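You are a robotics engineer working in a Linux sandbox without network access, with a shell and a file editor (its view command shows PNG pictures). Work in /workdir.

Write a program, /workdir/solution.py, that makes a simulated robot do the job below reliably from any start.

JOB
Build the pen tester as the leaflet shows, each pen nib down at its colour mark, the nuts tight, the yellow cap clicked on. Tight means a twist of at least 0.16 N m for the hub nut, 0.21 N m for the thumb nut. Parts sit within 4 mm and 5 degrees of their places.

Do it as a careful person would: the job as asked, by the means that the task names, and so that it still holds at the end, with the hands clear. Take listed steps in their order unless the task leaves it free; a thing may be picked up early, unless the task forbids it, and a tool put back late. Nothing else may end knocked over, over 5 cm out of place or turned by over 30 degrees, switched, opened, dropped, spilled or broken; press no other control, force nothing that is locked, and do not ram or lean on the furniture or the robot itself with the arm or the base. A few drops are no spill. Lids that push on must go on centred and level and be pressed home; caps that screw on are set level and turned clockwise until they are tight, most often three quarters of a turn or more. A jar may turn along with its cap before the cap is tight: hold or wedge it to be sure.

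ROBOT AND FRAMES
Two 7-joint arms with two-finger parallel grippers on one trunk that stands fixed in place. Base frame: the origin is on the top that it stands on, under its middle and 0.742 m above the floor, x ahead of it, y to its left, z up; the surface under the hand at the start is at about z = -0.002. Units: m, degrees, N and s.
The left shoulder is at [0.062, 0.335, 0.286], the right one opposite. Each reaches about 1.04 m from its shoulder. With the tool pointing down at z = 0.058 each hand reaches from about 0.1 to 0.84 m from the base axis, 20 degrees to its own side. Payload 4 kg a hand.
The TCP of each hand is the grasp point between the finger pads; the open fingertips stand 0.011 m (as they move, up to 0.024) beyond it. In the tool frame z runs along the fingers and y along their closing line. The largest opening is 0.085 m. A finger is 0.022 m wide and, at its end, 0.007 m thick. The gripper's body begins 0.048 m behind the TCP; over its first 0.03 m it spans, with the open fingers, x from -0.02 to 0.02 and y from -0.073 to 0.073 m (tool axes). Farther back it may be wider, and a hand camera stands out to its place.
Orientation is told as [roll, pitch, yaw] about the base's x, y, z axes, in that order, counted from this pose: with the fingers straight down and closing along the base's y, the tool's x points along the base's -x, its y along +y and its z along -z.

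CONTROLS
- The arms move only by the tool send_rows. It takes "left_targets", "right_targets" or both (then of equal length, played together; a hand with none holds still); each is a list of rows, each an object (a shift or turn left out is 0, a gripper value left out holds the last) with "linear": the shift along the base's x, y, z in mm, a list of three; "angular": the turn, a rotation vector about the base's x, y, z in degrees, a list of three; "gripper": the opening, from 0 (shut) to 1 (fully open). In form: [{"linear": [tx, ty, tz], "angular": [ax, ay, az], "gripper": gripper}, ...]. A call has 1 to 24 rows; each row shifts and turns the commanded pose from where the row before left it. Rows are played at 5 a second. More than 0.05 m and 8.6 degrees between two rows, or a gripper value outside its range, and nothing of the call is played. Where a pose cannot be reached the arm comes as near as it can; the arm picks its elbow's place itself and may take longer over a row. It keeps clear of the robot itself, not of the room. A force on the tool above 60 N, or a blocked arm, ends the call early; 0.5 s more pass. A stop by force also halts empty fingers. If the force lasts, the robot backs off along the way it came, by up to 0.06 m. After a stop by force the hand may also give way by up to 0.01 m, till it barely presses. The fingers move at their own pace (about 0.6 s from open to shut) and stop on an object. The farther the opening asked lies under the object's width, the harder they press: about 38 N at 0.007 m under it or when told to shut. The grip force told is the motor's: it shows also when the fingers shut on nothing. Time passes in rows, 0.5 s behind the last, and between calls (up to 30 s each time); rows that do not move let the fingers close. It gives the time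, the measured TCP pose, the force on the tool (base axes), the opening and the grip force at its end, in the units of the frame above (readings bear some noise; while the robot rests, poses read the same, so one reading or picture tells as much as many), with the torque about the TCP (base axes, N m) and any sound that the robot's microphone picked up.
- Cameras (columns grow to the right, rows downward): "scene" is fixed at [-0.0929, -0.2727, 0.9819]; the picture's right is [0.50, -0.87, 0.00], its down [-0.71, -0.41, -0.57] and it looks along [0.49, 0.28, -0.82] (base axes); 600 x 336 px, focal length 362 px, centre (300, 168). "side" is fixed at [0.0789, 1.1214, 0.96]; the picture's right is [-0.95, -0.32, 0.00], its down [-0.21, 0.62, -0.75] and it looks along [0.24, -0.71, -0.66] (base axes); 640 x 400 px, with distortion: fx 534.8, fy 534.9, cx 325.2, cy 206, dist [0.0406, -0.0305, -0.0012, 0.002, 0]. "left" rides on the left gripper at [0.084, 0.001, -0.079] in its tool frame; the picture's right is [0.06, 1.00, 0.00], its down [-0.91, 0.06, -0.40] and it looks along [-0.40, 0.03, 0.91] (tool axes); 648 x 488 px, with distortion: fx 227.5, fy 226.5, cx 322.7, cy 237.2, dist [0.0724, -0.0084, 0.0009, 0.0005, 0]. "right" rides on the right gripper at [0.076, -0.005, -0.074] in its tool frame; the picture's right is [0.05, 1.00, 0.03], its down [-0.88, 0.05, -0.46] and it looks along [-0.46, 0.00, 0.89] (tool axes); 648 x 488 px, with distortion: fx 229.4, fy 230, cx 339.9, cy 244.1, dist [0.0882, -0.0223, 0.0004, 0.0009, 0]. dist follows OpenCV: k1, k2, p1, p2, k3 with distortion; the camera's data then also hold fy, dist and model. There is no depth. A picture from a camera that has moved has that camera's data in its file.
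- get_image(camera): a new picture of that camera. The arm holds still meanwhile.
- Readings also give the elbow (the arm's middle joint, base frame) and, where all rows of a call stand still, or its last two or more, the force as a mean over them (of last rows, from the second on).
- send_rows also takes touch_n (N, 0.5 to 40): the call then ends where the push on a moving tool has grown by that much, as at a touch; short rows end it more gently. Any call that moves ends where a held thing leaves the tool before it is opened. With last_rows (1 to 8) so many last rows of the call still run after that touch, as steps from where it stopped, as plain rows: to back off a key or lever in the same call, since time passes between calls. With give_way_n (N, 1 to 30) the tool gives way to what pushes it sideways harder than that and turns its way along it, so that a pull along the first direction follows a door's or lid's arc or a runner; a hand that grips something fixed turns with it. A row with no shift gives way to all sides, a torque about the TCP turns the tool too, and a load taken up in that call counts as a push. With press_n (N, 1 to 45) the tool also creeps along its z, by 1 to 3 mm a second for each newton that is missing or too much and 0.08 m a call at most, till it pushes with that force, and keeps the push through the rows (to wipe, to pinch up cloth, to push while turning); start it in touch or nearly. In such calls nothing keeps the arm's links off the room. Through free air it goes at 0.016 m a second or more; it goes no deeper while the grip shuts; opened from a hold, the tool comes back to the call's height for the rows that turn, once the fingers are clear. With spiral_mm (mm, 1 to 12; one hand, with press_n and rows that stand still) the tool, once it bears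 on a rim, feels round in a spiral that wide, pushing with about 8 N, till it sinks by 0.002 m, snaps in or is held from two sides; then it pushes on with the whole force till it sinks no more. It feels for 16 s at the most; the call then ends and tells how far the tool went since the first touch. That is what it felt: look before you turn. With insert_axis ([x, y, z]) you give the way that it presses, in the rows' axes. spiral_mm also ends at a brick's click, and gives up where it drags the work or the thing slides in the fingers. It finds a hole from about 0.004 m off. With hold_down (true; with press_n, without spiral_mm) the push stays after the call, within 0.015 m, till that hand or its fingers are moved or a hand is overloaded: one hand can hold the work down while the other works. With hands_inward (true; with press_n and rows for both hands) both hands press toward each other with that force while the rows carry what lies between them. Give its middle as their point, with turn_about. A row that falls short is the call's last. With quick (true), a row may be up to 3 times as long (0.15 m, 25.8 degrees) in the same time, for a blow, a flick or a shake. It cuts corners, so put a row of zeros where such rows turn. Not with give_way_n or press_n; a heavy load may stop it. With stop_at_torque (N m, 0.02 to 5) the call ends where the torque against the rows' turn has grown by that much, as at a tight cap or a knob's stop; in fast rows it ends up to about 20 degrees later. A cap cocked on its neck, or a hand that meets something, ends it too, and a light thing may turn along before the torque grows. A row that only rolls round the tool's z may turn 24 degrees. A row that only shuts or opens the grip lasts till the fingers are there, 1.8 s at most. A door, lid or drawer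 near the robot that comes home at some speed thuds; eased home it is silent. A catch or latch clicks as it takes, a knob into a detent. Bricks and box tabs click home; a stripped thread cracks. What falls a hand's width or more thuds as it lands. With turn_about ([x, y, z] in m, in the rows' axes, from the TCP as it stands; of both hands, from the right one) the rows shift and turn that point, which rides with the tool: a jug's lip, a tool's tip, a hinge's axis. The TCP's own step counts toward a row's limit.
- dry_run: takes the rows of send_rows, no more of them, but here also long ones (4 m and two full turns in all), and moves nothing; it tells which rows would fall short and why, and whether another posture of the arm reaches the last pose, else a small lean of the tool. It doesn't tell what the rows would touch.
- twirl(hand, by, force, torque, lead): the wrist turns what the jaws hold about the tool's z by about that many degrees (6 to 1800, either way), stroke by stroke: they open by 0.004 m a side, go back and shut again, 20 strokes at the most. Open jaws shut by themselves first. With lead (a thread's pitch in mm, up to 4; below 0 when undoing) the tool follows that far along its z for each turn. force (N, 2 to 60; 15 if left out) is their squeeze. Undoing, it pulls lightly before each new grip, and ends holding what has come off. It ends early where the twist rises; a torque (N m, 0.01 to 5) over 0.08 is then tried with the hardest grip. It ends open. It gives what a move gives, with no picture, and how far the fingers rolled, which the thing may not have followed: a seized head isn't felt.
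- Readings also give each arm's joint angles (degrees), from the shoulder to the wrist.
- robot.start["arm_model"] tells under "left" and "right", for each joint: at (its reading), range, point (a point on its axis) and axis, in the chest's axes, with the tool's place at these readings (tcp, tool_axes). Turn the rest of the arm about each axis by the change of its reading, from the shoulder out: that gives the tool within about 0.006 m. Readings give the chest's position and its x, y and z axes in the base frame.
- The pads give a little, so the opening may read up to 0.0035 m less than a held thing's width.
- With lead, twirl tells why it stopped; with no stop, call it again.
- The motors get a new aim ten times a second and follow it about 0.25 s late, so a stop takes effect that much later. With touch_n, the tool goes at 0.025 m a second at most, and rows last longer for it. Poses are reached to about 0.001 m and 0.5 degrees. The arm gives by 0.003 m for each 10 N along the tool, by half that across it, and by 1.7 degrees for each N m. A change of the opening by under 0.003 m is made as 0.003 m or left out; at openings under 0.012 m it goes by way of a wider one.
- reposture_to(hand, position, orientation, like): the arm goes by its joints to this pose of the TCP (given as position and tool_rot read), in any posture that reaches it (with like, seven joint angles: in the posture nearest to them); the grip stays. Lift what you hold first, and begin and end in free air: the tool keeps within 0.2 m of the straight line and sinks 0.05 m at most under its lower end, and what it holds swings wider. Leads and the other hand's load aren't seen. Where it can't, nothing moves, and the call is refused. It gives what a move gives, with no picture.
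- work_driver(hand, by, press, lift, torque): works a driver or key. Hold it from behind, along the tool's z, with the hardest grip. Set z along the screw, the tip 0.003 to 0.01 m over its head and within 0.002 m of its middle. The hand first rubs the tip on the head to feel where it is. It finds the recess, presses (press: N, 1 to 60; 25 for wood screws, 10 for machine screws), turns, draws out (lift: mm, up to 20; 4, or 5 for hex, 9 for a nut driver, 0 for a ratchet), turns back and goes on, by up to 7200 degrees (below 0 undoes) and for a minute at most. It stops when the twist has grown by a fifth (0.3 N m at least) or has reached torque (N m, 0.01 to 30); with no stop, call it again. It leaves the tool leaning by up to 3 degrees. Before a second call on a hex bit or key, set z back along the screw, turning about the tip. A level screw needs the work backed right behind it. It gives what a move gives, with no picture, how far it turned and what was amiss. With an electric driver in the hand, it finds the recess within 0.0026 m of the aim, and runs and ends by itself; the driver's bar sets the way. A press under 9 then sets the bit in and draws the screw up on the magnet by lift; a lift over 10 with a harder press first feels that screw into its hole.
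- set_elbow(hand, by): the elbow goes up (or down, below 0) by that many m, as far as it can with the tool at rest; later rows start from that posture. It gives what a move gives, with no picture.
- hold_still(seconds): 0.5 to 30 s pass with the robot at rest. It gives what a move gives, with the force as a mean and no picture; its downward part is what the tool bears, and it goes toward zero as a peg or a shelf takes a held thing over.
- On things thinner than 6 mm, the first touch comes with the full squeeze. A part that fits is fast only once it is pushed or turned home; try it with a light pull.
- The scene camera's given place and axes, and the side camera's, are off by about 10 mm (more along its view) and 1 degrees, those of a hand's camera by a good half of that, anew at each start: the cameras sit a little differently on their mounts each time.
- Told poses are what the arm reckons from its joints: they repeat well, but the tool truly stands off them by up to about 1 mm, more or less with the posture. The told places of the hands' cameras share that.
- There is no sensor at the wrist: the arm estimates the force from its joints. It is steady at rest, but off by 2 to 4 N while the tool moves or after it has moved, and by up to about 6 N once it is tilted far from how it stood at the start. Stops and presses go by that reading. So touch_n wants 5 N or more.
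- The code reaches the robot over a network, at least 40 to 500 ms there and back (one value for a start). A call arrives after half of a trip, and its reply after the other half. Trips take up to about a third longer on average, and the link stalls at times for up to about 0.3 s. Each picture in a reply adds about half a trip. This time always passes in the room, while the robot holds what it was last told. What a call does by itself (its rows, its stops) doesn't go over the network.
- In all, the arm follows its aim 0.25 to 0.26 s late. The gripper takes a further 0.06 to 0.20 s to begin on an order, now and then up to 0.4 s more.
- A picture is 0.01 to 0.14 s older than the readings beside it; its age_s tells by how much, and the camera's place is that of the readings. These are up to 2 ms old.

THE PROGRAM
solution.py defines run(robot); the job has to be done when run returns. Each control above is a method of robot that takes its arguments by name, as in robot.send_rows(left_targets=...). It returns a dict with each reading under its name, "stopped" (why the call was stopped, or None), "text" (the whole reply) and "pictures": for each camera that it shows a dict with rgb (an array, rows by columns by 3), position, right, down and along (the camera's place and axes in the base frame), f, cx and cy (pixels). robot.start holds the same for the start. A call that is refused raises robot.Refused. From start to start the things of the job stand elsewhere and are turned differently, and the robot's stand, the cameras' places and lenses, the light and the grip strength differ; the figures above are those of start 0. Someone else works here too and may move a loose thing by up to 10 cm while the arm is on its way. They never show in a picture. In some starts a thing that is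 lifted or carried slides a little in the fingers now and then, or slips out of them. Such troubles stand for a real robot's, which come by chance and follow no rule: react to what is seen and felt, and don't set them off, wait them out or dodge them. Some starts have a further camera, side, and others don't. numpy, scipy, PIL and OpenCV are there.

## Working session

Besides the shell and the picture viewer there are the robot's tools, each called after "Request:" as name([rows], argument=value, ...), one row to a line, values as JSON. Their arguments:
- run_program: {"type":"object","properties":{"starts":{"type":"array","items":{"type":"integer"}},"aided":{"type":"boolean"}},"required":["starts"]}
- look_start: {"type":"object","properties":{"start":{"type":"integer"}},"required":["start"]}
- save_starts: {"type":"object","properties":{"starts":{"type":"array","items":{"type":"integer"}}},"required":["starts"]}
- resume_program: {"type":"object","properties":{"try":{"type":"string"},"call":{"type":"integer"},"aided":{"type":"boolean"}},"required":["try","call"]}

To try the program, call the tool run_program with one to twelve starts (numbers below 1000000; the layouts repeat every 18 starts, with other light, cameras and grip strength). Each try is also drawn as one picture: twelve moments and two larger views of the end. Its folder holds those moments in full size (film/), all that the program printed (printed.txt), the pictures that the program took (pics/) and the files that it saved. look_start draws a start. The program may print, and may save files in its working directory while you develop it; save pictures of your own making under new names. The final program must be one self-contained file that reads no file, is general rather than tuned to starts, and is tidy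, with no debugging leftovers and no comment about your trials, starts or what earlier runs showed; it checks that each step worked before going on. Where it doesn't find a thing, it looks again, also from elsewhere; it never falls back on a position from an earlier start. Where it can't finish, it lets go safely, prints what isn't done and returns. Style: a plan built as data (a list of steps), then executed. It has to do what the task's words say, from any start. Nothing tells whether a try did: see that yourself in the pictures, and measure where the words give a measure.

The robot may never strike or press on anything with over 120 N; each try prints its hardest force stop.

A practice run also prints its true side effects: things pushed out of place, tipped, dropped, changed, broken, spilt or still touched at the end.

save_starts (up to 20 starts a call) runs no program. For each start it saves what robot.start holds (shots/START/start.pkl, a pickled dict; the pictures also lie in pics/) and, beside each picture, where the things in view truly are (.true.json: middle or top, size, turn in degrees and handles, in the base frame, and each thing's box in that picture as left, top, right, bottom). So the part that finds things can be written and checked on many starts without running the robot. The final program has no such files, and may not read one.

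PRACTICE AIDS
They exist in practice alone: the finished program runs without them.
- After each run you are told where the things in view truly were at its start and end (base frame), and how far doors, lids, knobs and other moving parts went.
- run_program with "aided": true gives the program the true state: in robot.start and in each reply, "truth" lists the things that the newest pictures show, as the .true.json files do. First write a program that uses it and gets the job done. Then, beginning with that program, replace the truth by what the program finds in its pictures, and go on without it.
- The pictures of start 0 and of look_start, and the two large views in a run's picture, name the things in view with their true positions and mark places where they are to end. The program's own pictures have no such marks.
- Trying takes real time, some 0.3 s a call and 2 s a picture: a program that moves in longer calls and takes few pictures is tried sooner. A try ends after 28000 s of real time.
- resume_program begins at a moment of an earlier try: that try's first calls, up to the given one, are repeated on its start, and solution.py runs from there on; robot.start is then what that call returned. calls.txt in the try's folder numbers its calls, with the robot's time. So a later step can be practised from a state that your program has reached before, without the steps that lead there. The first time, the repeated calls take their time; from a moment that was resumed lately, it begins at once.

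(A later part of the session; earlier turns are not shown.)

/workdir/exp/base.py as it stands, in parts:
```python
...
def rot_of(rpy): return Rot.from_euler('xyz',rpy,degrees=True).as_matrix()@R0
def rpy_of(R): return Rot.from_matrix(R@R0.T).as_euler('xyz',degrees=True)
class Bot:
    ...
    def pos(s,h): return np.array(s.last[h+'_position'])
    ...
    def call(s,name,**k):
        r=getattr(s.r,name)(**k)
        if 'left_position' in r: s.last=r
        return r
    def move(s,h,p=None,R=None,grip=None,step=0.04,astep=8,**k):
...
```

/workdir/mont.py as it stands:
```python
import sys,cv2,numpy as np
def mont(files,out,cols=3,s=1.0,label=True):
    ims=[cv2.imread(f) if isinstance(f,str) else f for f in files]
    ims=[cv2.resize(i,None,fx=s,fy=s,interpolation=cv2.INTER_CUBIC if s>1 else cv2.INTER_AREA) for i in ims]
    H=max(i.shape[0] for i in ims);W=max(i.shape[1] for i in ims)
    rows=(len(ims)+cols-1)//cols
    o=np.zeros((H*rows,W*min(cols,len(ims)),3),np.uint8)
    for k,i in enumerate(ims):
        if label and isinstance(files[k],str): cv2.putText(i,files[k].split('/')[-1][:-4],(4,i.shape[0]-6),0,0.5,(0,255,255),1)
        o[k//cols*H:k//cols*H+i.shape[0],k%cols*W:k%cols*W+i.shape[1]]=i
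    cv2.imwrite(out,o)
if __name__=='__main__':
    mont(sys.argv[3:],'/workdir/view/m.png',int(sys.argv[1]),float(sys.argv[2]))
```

View /workdir/view/m.png

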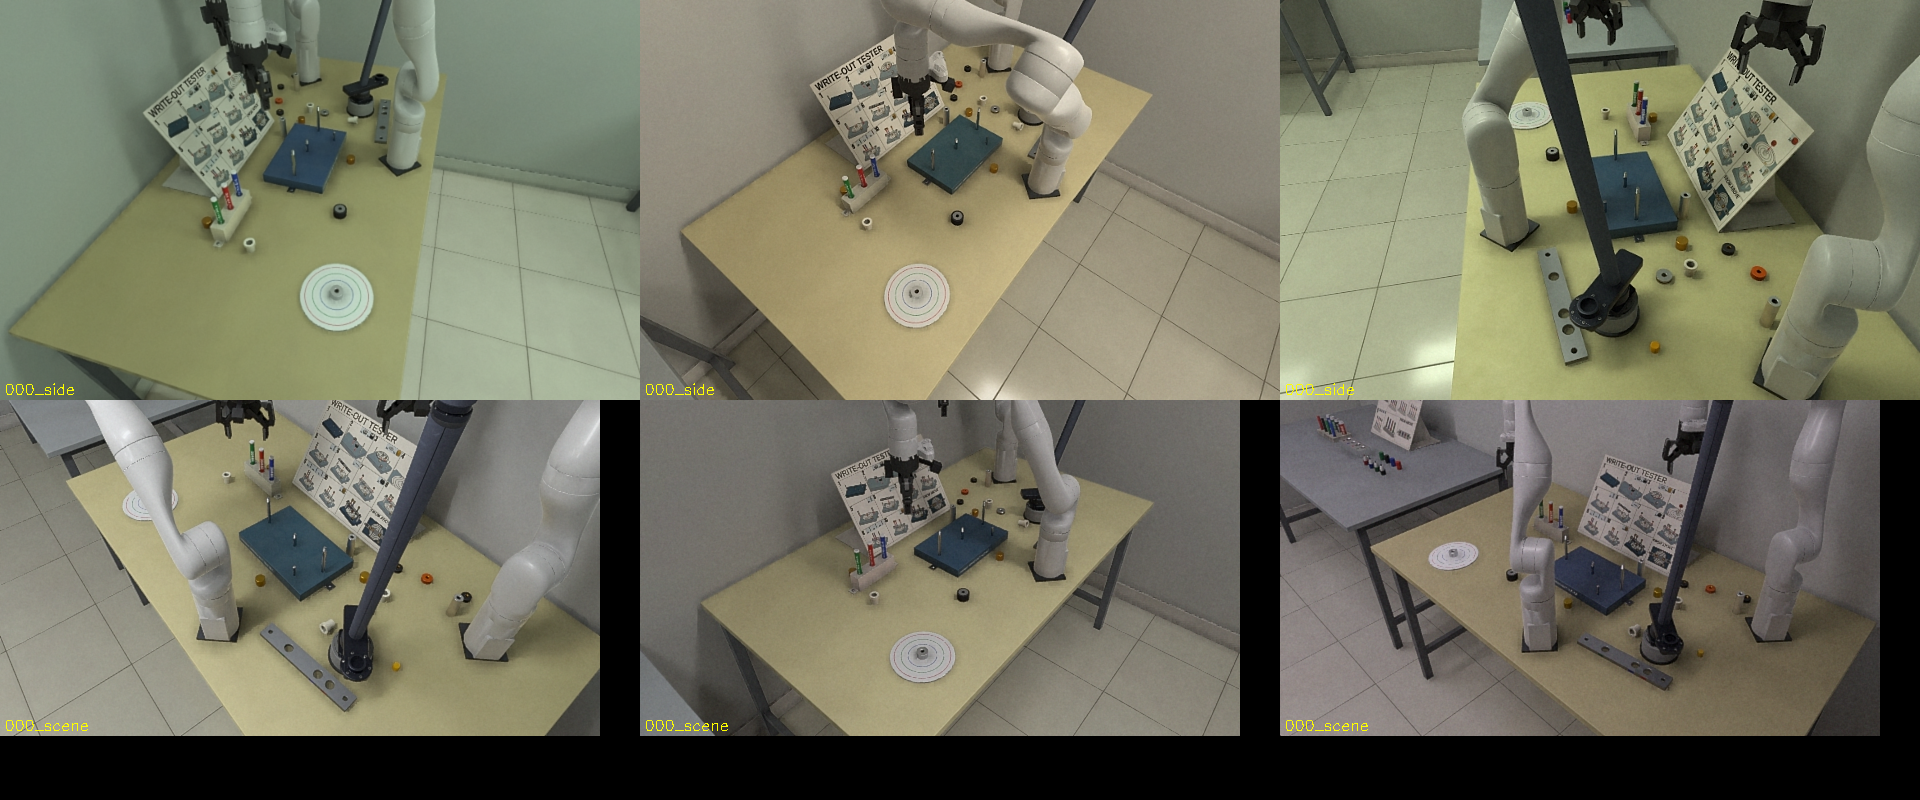

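```bash
cd /workdir; cat >> exp/base.py <<'E'
SIDE={'left':1.0,'right':-1.0}
def ik(h,p,R):
    s=SIDE[h]; M=np.diag([1,s,1.0])
    p=M@np.array(p); R=M@R@M
    w=p-0.3095*R[:,2]-[0.06,0.33,0.2856]
    az=np.arctan2(w[1],w[0]); r=np.hypot(w[0],w[1]); d=np.hypot(r,w[2])
    L1,L2=0.4208,0.3143
    c=(d*d-L1*L1-L2*L2)/(2*L1*L2)
    if abs(c)>1: return None
    q4=np.arccos(c); q2=np.arctan2(r,w[2])-np.arctan2(L2*np.sin(q4),L1+L2*np.cos(q4))
    F=Rot.from_euler('ZY',[az,q2+q4]).as_matrix()
    a,b,c=Rot.from_matrix(F.T@R).as_euler('ZYZ')
    if abs(a)>np.pi/2: a,b,c=a-np.sign(a)*np.pi,-b,c+np.pi
    wrap=lambda x:(x+np.pi)%(2*np.pi)-np.pi
    return np.degrees([-az,q2,0,q4,-a,b,wrap(np.pi-c)])
def goto(b,h,p,R):
    q=ik(h,p,R); t=time.time()
    try:
        r=b.call('reposture_to',hand=h,position=list(map(float,p)),orientation=list(map(float,rpy_of(R))),like=list(map(float,q)))
    except b.r.Refused as e:
        print('REFUSED',e,np.round(q)); return False
    print(h,'=>',np.round(p,3),np.round(q),r[h+'_joint angles'],'err',np.round((b.pos(h)-p)*1000,1),r[h+'_tool_rot'],'t',r['t'],r['stopped'],round(time.time()-t,1))
    return True
E
cat exp/base.py - > solution.py <<'E'
def run(robot):
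    b=Bot(robot); log=[]
    def pic(h,tag):
        p=b.pic(h); log.append((h,tag,dict(p),b.pos(h) if h in SIDE else None,b.last.get(h+'_tool_rot'),b.last.get(h+'_joint angles')))
    for h,y in (('left',0.25),('right',-0.2)):
        s=SIDE[h]
        p=np.array([0.38,y,0.33])
        for yaw in (10,90,170,250,320):
            goto(b,h,p,rot_of([0,0,yaw*s])); pic(h,'spin')
    goto(b,'right',[0.3,-0.5,0.33],rot_of([0,0,-270]))
    h='left'
    for p,rpy in (([0.40,0.25,0.25],[0,-25,-60]),([0.40,0.25,0.25],[0,20,-60]),([0.38,0.15,0.25],[20,0,-70]),([0.38,0.35,0.25],[-20,0,-70]),([0.38,0.35,0.25],[0,-25,-120])):
        goto(b,h,p,rot_of(rpy)); pic(h,'tilt')
    # small moves
    goto(b,h,[0.38,0.3,0.3],rot_of([0,0,-90]))
    p0=b.pos(h)
    for d in ([0,0,0],[0,0,0],[0.3,0,0],[0.3,0,0],[0.3,0,0],[0.3,0,0],[-0.3,0,0],[-0.3,0,0],[-0.3,0,0],[-0.3,0,0],[0,1,0],[0,-1,0],[0,0,-10],[0,0,-10],[0,0,20],[20,0,0],[-20,0,0],[0,0,0],[0,0,0]):
        r=b.call('send_rows',left_targets=[{'linear':d}]); print(d,np.round((b.pos(h)-p0)*1000,1),r['left_tool_rot'],r['left_wrist_force'],r['t'])
    for d in ([-380,-300,0],[-380,-300,-250],[0,-800,0],[600,0,0],[-300,0,-250]):
        print(d,robot.dry_run(left_targets=[{'linear':list(np.array(d)/20)}]*20)['text'])
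    # base close-ups
    for p,yaw in (([0.34,0.38,0.19],-90),([0.34,0.22,0.19],-90),([0.34,0.1,0.19],-90),([0.34,0.2,0.19],-200),([0.34,0.3,0.19],-270),([0.34,0.42,0.19],-270)):
        goto(b,h,p,rot_of([0,0,yaw])); pic(h,'base')
    goto(b,h,[0.33,0.57,0.19],rot_of([0,0,-290])); pic(h,'pens')
    goto(b,h,[0.25,0.58,0.10],rot_of([0,0,-290])); pic(h,'plate')
    goto(b,h,[0.30,0.55,0.33],rot_of([0,0,-290]))
    h='right'
    for xy in ([0.32,0.03],[0.31,-0.23],[0.17,0.01],[0.39,-0.02],[0.28,-0.13],[0.43,-0.25]):
        goto(b,h,[xy[0],xy[1]+0.02,0.2],rot_of([0,0,-270]))
        z=0.11 if xy[1]>-0.1 else 0.06
        b.move(h,[xy[0],xy[1]+0.02,z]); pic(h,'part'); b.move(h,[xy[0],xy[1]+0.02,0.2])
    # other hand and mast
    goto(b,'right',[0.33,-0.2,0.3],rot_of([0,-60,90]))
    for yaw in (90,180,270):
        goto(b,'left',[0.33,0.12,0.22],rot_of([0,0,yaw])); pic('right','hand'); log[-1]+=(b.pos('left'),b.last['left_tool_rot'])
    b.call('send_rows',left_targets=[{'gripper':0.3}]); pic('right','hand'); log[-1]+=(b.pos('left'),b.last['left_tool_rot']); pic('left','grip')
    goto(b,'left',[0.30,0.55,0.33],rot_of([0,0,270]))
    for p,rpy in (([0.3,-0.1,0.3],[0,-20,160]),([0.25,0.1,0.3],[0,-20,200]),([0.1,-0.16,0.35],[0,-30,110]),([0.3,-0.05,0.5],[0,-35,160])):
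        if ik('right',p,rot_of(rpy)) is not None and goto(b,'right',p,rot_of(rpy)): pic('right','mast')
    pickle.dump(log,open('log.pkl','wb'))
E
```

```text
(no output)
```

Request:
run_program(starts=[3])

```text
start 3: the program ran to its end; ended at 396 s after 116 calls; force stops 0; side effects: none; picture: runs/004_start3/film.png
truly, at the start (base frame, m): drive wheel middle [0.324, 0.025, 0.01], turned -153.0 degrees; thrust bearing middle [0.39, -0.021, 0.003], turned -128.0 degrees; test plate middle [0.229, 0.521, 0.009], turned 43.0 degrees; pillar middle [0.448, 0.015, 0.037], turned 69.0 degrees; pillar middle [0.288, 0.063, 0.037], turned 157.0 degrees; pen bridge middle [0.168, 0.008, 0.003], turned -94.0 degrees; guide bush middle [0.497, 0.674, 0.015], turned -78.0 degrees; test pen middle [0.458, 0.57, 0.076], turned -92.0 degrees; pen weight middle [0.163, 0.213, 0.009], turned 79.0 degrees; guide bush middle [0.306, 0.804, 0.015], turned -106.0 degrees; test pen middle [0.455, 0.511, 0.076], turned -92.0 degrees; pen weight middle [-0.002, 0.104, 0.009], turned 150.0 degrees; guide bush middle [0.306, -0.228, 0.015], turned 48.0 degrees; test pen middle [0.46, 0.629, 0.076], turned -92.0 degrees; pen weight middle [0.055, 0.6, 0.009], turned 101.0 degrees; shaft cap middle [0.476, 0.191, 0.005], turned 130.0 degrees
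truly, at the end (base frame, m): drive wheel middle [0.324, 0.025, 0.01], turned -153.0 degrees; thrust bearing middle [0.39, -0.021, 0.003], turned -128.0 degrees; test plate middle [0.229, 0.521, 0.009], turned 43.0 degrees; pillar middle [0.448, 0.015, 0.037], turned 69.0 degrees; pillar middle [0.288, 0.063, 0.037], turned 157.0 degrees; pen bridge middle [0.168, 0.008, 0.003], turned -94.0 degrees; guide bush middle [0.497, 0.674, 0.015], turned -78.0 degrees; test pen middle [0.458, 0.57, 0.076], turned -92.0 degrees; pen weight middle [0.163, 0.213, 0.009], turned 79.0 degrees; guide bush middle [0.306, 0.804, 0.015], turned -106.0 degrees; test pen middle [0.455, 0.511, 0.076], turned -92.0 degrees; pen weight middle [-0.002, 0.104, 0.009], turned 150.0 degrees; guide bush middle [0.306, -0.228, 0.015], turned 48.0 degrees; test pen middle [0.46, 0.629, 0.076], turned -92.0 degrees; pen weight middle [0.055, 0.6, 0.009], turned 101.0 degrees; shaft cap middle [0.476, 0.191, 0.005], turned 130.0 degrees
] [-0.1, 0.1, 90.0] [4.6, 59.4, -89.9, 90.2, 59.5, 89.9, 175.3] t 285.4 F [1.8, 0.1, 0.6]
right => [ 0.28 -0.11  0.2 ] [ 45.   9.   0. 119.   0.  52. 135.] [-11.3, 51.8, -101.9, 117.9, 51.3, 81.5, 162.2] err [-0.2 -0.1  0.7] [-0.2, -0.2, 90.0] t 287.6 None 1.0
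right -> [ 0.28 -0.11  0.06] err [-0.5  0.3 -0.8] [0.0, -0.1, 90.0] [-3.2, 63.4, -82.7, 129.1, 72.8, 68.1, 149.2] t 289.2 F [0.7, -0.1, -1.1]
right -> [ 0.28 -0.11  0.2 ] err [ 0.4 -1.2 -0.3] [-0.2, -0.3, 90.0] [-11.6, 51.7, -101.7, 118.0, 51.2, 81.1, 162.6] t 291.2 F [1.2, 0.5, -1.4]
right => [ 0.43 -0.23  0.2 ] [ 15.  17.   0. 107.  -0.  55. 105.] [141.6, -49.9, 87.6, 109.2, -128.9, -79.6, 22.1] err [-0.6 -0.2  0. ] [-0.1, 0.1, 90.1] t 304.8 None 5.9
right -> [ 0.43 -0.23  0.06] err [0.  0.5 0.2] [-0.1, 0.1, 90.1] [148.0, -60.9, 103.9, 119.2, -110.8, -65.3, 11.2] t 306.5 F [-0.1, 0.0, -0.9]
right -> [ 0.43 -0.23  0.2 ] err [ 0.  -0.1  0.2] [-0.2, 0.1, 90.1] [141.5, -49.8, 87.6, 109.3, -128.9, -79.4, 22.2] t 308.5 F [0.9, -1.0, -0.5]
right => [ 0.33 -0.2   0.3 ] [-27.  14.   0. 126.  51.  83.  36.] [-51.4, 16.4, -29.3, 125.1, -47.7, 76.1, -41.0] err [ 0.2 -0.3 -0.6] [-0.1, -59.9, 90.2] t 318.1 None 4.2
left => [0.33 0.12 0.22] [ 38.  11.   0. 112.  -0.  57. -52.] [-14.9, 26.1, -71.8, 110.5, 27.8, 63.7, 21.5] err [ 0.5  0.4 -0.2] [0.1, 0.0, 90.3] t 328.9 None 4.7
left => [0.33 0.12 0.22] [ 38.  11.   0. 112.  -0.  57.  38.] [87.5, 16.1, 62.3, 113.5, -16.5, 60.0, -17.8] err [-0.2  0.  -0.5] [0.0, -0.1, -179.9] t 336.1 None 3.1
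left => [0.33 0.12 0.22] [ 38.  11.   0. 112.  -0.  57. 128.] [-16.0, 49.6, -98.3, 110.4, 49.3, 83.3, 175.1] err [-0.4  0.1 -0.1] [-0.1, 0.3, -89.9] t 347.2 None 4.8
left => [0.3  0.55 0.33] [-43.   3.   0. 100.   0.  78.  47.] [15.3, 1.9, 60.7, 101.3, -1.4, 77.7, -44.2] err [-0.4 -0.4 -0.1] [-0.2, 0.3, -90.2] t 361.9 None 5.1
right => [ 0.3 -0.1  0.3] [30. 13.  0. 96. 15. 84. 46.] [81.1, 22.8, 72.5, 98.3, -30.5, 93.8, -23.5] err [-0.5 -0.2  0. ] [-0.1, -19.9, 159.9] t 368.8 None 2.9
right => [0.25 0.1  0.3 ] [58. 34.  0. 63. 12. 98. 38.] [82.3, 39.8, 50.7, 64.6, -35.8, 106.9, -18.7] err [-0.3  0.4  0.2] [0.2, -19.9, -160.1] t 371.7 None 1.1
right => [ 0.1  -0.16  0.35] [ 15. -31.   0. 126.  30.  88.  83.] [144.6, -56.7, 17.0, 126.6, 25.2, 80.3, 160.5] err [-0.2 -0.5  0.4] [-0.1, -29.9, 109.9] t 382.1 None 4.1
right => [ 0.3  -0.05  0.5 ] [ 28.  22.   0.  54.  31. 125.  62.] [-0.5, 32.8, -66.9, 52.3, -5.3, 117.5, -85.8] err [ 0.2 -0.4  0.2] [-0.3, -34.8, 160.3] t 395.9 None 5.7
```

```bash
cd /workdir; cut -c1-330 runs/004_start3/printed.txt | head -62; ls runs/004_start3
```

```text
left => [0.38 0.25 0.33] [  14.    3.    0.   99.   -0.   78. -156.] [83.6, 31.2, 108.3, 100.7, -29.5, 90.1, -162.2] err [ 0.1 -0.3  0. ] [0.0, 0.0, 9.8] t 16.4 None 6.4
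left => [0.38 0.25 0.33] [ 14.   3.   0.  99.  -0.  78. -76.] [-44.0, 42.8, -108.4, 97.5, 40.2, 96.6, 25.2] err [ 0.2  0.  -0.1] [0.2, 0.2, 90.0] t 27.6 None 4.2
left => [0.38 0.25 0.33] [14.  3.  0. 99.  0. 78.  4.] [12.8, 3.1, -1.1, 99.0, 0.1, 77.8, -3.9] err [ 0.3 -0.5  0.1] [0.0, 0.0, 170.0] t 33.9 None 2.3
left => [0.38 0.25 0.33] [14.  3.  0. 99.  0. 78. 84.] [-105.6, -38.6, -70.3, 97.8, -36.1, 95.7, -34.0] err [-0.1  0.  -0.4] [0.0, 0.2, -110.0] t 40.7 None 2.6
left => [0.38 0.25 0.33] [ 14.   3.   0.  99.   0.  78. 154.] [-43.1, 43.7, -109.3, 97.7, 41.2, 97.7, 153.7] err [ 0.1  0.  -0.2] [0.2, 0.1, -39.9] t 51.5 None 4.0
right => [ 0.38 -0.2   0.33] [  22.    5.    0.   97.   -0.   78. -148.] [85.1, 38.2, 110.2, 98.4, -35.5, 95.6, -163.9] err [-0.3 -0.1  0.1] [-0.1, 0.1, -9.9] t 68.3 None 6.6
right => [ 0.38 -0.2   0.33] [ 22.   5.   0.  97.  -0.  78. -68.] [-35.0, 39.8, -102.7, 95.2, 38.6, 94.1, 22.0] err [ 0.   0.  -0.3] [-0.1, 0.0, -89.8] t 79.8 None 4.6
right => [ 0.38 -0.2   0.33] [22.  5.  0. 97. -0. 78. 12.] [37.6, 4.7, 17.2, 97.4, -1.4, 77.9, -10.0] err [-0.3 -0.1  0.3] [0.0, 0.1, -169.8] t 86.7 None 2.8
right => [ 0.38 -0.2   0.33] [22.  5.  0. 97.  0. 78. 92.] [-99.4, -37.7, -74.2, 95.5, -36.2, 94.9, -44.6] err [-0.2  0.4  0.1] [-0.2, 0.2, 110.1] t 94.3 None 3.1
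right => [ 0.38 -0.2   0.33] [ 22.   5.   0.  97.  -0.  78. 162.] [-38.2, 21.9, -82.7, 95.2, 21.9, 82.4, 173.0] err [0.4 0.  0. ] [0.0, 0.0, 40.0] t 106.6 None 4.7
right => [ 0.3  -0.5   0.33] [-35.  -2.   0. 104.  -0.  78.  55.] [-132.8, -13.8, -78.8, 102.4, -13.6, 80.7, -33.4] err [-0.1  0.6  0.3] [0.2, 0.0, 90.0] t 118.3 None 4.6
left => [0.4  0.25 0.25] [ -7.   2.   0. 122.  31.  50.  94.] [-117.6, -14.5, -94.3, 120.5, 134.7, -63.2, 106.0] err [ 0.  -0.1  0. ] [0.4, -25.2, -60.4] t 127.4 None 3.8
left => [0.4  0.25 0.25] [ 24.  20.   0.  96. -12.  80. 147.] [-20.9, 44.2, -80.2, 94.4, 42.5, 99.7, 174.9] err [0.  0.2 0. ] [0.0, 19.8, -60.0] t 137.1 None 3.8
left => [0.38 0.15 0.25] [ 44.   6.   0. 116. -23.  52. 168.] [-12.8, 15.6, -68.7, 114.4, 39.7, 60.5, 175.2] err [0.1 0.1 0.5] [20.1, 0.0, -70.0] t 140.4 None 1.2
left => [0.38 0.35 0.25] [ -8.  20.   0.  97.   4.  83. 101.] [41.6, 53.8, 100.2, 98.6, -38.9, 107.7, -45.9] err [ 0.   0.1 -0.1] [-20.0, 0.1, -70.2] t 152.9 None 5.1
left => [0.38 0.35 0.25] [-19.  19.   0. 101.  16.  80.  35.] [19.9, 24.4, 54.8, 102.2, -29.2, 88.6, -16.4] err [0.  0.1 0. ] [-0.2, -24.8, -119.7] t 156.3 None 1.5
left => [0.38 0.3  0.3 ] [  5.   3.   0. 105.  -0.  72.  95.] [-121.3, -53.4, -59.1, 103.7, -45.6, 105.0, -28.3] err [-0.3  0.   0. ] [0.1, 0.0, -90.1] t 163.9 None 3.2
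[0, 0, 0] [ 0.2 -0.1  0.1] [0.1, 0.0, -90.2] [1.8, -0.7, 0.5] 164.9
[0, 0, 0] [ 0.2 -0.1  0.1] [0.1, 0.0, -90.2] [1.9, -0.7, 0.5] 165.8
[0.3, 0, 0] [0.3 0.  0.1] [0.1, -0.1, -90.1] [1.5, -1.1, 0.4] 166.8
[0.3, 0, 0] [ 0.9  0.6 -0.1] [0.1, 0.0, -90.2] [1.0, -1.7, -0.2] 167.8
[0.3, 0, 0] [ 0.9  0.6 -0.1] [0.1, 0.0, -90.2] [1.3, -1.5, -0.1] 168.8
[0.3, 0, 0] [ 1.9 -0.5  0. ] [0.1, 0.0, -90.2] [0.9, -1.5, -0.2] 169.7
[-0.3, 0, 0] [ 1.8 -0.4  0. ] [0.1, 0.0, -90.2] [1.2, -1.4, 0.0] 170.7
[-0.3, 0, 0] [ 0.9  0.4 -0.3] [0.1, 0.0, -90.2] [1.4, -1.6, -0.3] 171.7
[-0.3, 0, 0] [ 1.   0.4 -0.2] [0.1, 0.0, -90.2] [1.3, -1.6, -0.1] 172.7
[-0.3, 0, 0] [ 0.2 -0.3 -0.3] [0.1, 0.0, -90.1] [1.3, -1.0, 0.0] 173.7
[0, 1, 0] [ 0.4  1.1 -0.2] [0.1, 0.0, -90.2] [1.2, -2.1, -0.2] 174.7
[0, -1, 0] [ 0.2 -0.4 -0.1] [0.1, 0.0, -90.2] [1.6, -0.6, -0.4] 175.6
[0, 0, -10] [ 0.4 -0.6 -9.6] [0.1, -0.1, -90.2] [1.1, -1.0, 0.6] 176.6
[0, 0, -10] [  0.2  -0.1 -19.9] [0.1, 0.0, -90.1] [1.3, -1.8, 0.8] 177.6
[0, 0, 20] [ 0.1 -0.1  0.3] [0.1, 0.0, -90.1] [1.2, -1.0, -3.0] 178.5
[20, 0, 0] [20.3  0.3  0. ] [0.0, 0.0, -90.2] [0.1, -1.4, -1.5] 179.5
[-20, 0, 0] [0.2 0.2 0.2] [0.3, -0.1, -90.2] [2.4, -1.1, -0.2] 180.5
[0, 0, 0] [0.5 0.2 0.2] [0.1, 0.0, -90.2] [2.5, -0.8, -0.5] 181.5
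[0, 0, 0] [0.4 0.2 0.2] [0.1, 0.0, -90.2] [2.4, -0.8, -0.4] 182.5
[-380, -300, 0] left hand would fall short: row 19, 20 (row 19: the arm would meet the robot's body; short by 0.014 m and 0.0 degrees; no clear posture reaches the last pose from here)
[-380, -300, -250] left hand would fall short: row 18, 19, 20 (row 18: the arm would meet the robot's body; short by 0.026 m and 0.0 degrees; no clear posture reaches the last pose from here)
[0, -800, 0] left hand would fall short: row 14, 15, 16, 17, 18, 19, 20 (row 14: joint 4, 6 at its end (1 is at the shoulder); short by 0.011 m and 0.0 degrees; no clear posture reaches the last pose from here)
[600, 0, 0] left hand would fall short: row 12, 13, 14, 15, 16, 17, 18, 19, 20 (row 12: joint 1, 6 at its end (1 is at the shoulder); short by 0.023 m and 0.0 degrees; no clear posture reaches the last pose from here)
[-300, 0, -250] left hand would fall short: row 12, 13, 14, 15, 16, 17, 18, 19, 20 (row 12: joint 4 at its end (1 is at the shoulder); short by 0.012 m and 0.0 degrees; no clear posture reaches the last pose from here)
left => [0.34 0.38 0.19] [-10.   6.   0. 124.   0.  49.  80.] [-128.2, -39.7, -79.7, 123.1, -41.9, 71.1, -22.6] err [-0.3  0.   0.1] [0.2, -0.1, -89.7] t 186.2 None 1.1
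left => [0.34 0.22 0.19] [ 21.   8.   0. 122.  -0.  50. 111.] [-30.4, 63.9, -111.1, 120.3, 56.9, 93.2, 174.2] err [ 0.4  0.  -0.1] [-0.2, -0.1, -90.0] t 197.4 None 4.7
left => [0.34 0.1  0.19] [ 39.  16.   0. 112.  -0.  52. 129.] [-11.4, 51.0, -91.8, 110.2, 52.4, 79.1, 174.5] err [ 0.2 -0.5  0. ] [0.0, 0.3, -90.1] t 199.6 None 0.8
left => [0.34 0.2  0.19] [ 25.   9.   0. 121.  -0.  50.   5.] [29.0, 9.2, 5.1, 120.8, -1.1, 50.0, -3.3] err [ 0.3  0.3 -0.4] [0.1, 0.0, 160.0] t 209.9 None 4.3
left => [0.34 0.3  0.19] [  6.   6.   0. 125.  -0.  49. -84.] [-44.5, 67.2, -116.2, 123.3, 56.4, 97.4, 3.7] err [0.4 0.3 0.2] [0.0, -0.1, 89.9] t 216.6 None 2.9
left => [0.34 0.42 0.19] [ -18.    7.    0.  123.    0.   50. -108.] [-140.7, -52.0, -72.1, 121.4, 130.9, -83.5, -3.9] err [0.  0.6 0.1] [-0.1, 0.1, 89.8] t 227.1 None 4.3
left => [0.33 0.57 0.19] [ -42.   15.    0.  112.    0.   52. -152.] [8.6, 26.4, 69.7, 113.9, -29.0, 59.6, -175.3] err [ 0.3  0.1 -0.5] [-0.1, -0.2, 69.9] t 244.0 None 6.8
left => [0.25 0.58 0.1 ] [ -53.   21.    0.  128.    0.   31. -163.] [-28.5, 22.7, 31.6, 128.6, -21.5, 33.6, -173.8] err [0.3 0.  0. ] [-0.1, 0.0, 70.0] t 247.1 None 1.2
left => [0.3  0.55 0.33] [ -43.    3.    0.  100.    0.   78. -153.] [31.9, 24.1, 104.5, 101.4, -23.3, 85.4, -174.1] err [-0.4 -0.2  0. ] [0.1, 0.0, 70.0] t 251.7 None 1.9
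right => [0.32 0.05 0.2 ] [ 56.  26.   0.  93.   0.  61. 146.] [16.5, 46.4, -71.9, 91.2, 45.0, 76.2, 175.3] err [-0.1  0.4  0.1] [0.2, 0.1, 90.0] t 263.1 None 4.7
right -> [0.32 0.05 0.11] err [-0.3 -0.7 -0.7] [0.2, 0.2, 90.1] [17.8, 54.8, -68.6, 98.4, 55.1, 67.9, 167.9] t 264.5 F [0.2, -0.8, 0.3]
right -> [0.32 0.05 0.2 ] err [ 0.1 -0.1  1.1] [0.2, 0.1, 90.0] [15.4, 49.3, -76.8, 91.2, 48.6, 79.2, 172.4] t 266.4 F [1.1, 0.8, -0.8]
right => [ 0.31 -0.21  0.2 ] [ 26.   4.   0. 124.  -0.  51. 116.] [-30.5, 57.8, -111.1, 122.9, 52.3, 87.9, 172.2] err [-0.2 -0.1 -0.2] [-0.1, -0.1, 90.1] t 269.4 None 1.3
right -> [ 0.31 -0.21  0.06] err [-0.2  0.2 -0.1] [0.1, 0.0, 90.1] [-23.3, 72.9, -93.5, 134.9, 75.3, 80.4, 159.2] t 271.0 F [0.7, -1.7, -0.8]
right -> [ 0.31 -0.21  0.2 ] err [-0.8 -0.8  0. ] [-0.1, -0.1, 90.1] [-27.7, 62.9, -115.3, 123.1, 54.0, 93.9, 167.2] t 273.0 F [0.0, -0.6, -0.9]
right => [0.17 0.03 0.2 ] [ 73.  16.   0. 109.  -0.  55. 163.] [34.9, 25.0, -51.9, 107.1, 22.7, 59.3, 173.8] err [ 0.2 -0.2  0.3] [0.1, 0.2, 90.1] t 276.7 None 1.6
right -> [0.17 0.03 0.11] err [-0.7 -0.6 -1.1] [0.0, 0.2, 90.0] [38.3, 35.8, -50.1, 114.9, 37.8, 47.2, 159.7] t 278.1 F [-0.3, 0.2, 0.2]
right -> [0.17 0.03 0.2 ] err [0.5 1.1 1.7] [-0.2, -0.1, 90.0] [27.4, 31.3, -66.6, 106.9, 32.4, 63.5, 163.7] t 279.9 F [1.1, -0.5, 0.1]
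right => [0.39 0.   0.2 ] [ 45.  27.   0.  92.  -0.  61. 135.] [4.6, 59.7, -90.1, 90.1, 59.6, 90.1, 175.3] err [ 0.3 -0.6 -0.1] [0.1, 0.1, 89.9] t 282.2 None 1.1
right -> [0.39 0.   0.11] err [-0.4  0.9  0.1] [-0.1, 0.2, 90.0] [5.3, 66.5, -83.9, 97.0, 67.2, 81.8, 170.6] t 283.6 F [1.6, -0.6, -1.3]
right -> [0.39 0.   0.2 ] err [-0.1 -0.2  0.4] [-0.1, 0.1, 90.0] [4.6, 59.4, -89.9, 90.2, 59.5, 89.9, 175.3] t 285.4 F [1.8, 0.1, 0.6]
calls.txt
film
film.png
log.pkl
pics
printed.txt
solution.py
```

```bash
cd /workdir; python3 - <<'E'
import pickle,cv2,numpy as np
from mont import mont
log=pickle.load(open('runs/004_start3/log.pkl','rb'))
def im(i):
    a=log[i][2]['rgb'][:,:,::-1].copy(); cv2.putText(a,f'{i} {log[i][1]}',(5,480),0,0.6,(0,255,255),1); return a
print([(i,l[1]) for i,l in enumerate(log)])
mont([im(i) for i in range(15,24)],'view/a.png',3,1)
mont([im(i) for i in (24,27,28,29,30,31,32,34,36)],'view/b.png',3,1)
E
```

```text
[(0, 'spin'), (1, 'spin'), (2, 'spin'), (3, 'spin'), (4, 'spin'), (5, 'spin'), (6, 'spin'), (7, 'spin'), (8, 'spin'), (9, 'spin'), (10, 'tilt'), (11, 'tilt'), (12, 'tilt'), (13, 'tilt'), (14, 'tilt'), (15, 'base'), (16, 'base'), (17, 'base'), (18, 'base'), (19, 'base'), (20, 'base'), (21, 'pens'), (22, 'plate'), (23, 'part'), (24, 'part'), (25, 'part'), (26, 'part'), (27, 'part'), (28, 'part'), (29, 'hand'), (30, 'hand'), (31, 'hand'), (32, 'hand'), (33, 'grip'), (34, 'mast'), (35, 'mast'), (36, 'mast'), (37, 'mast')]
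```

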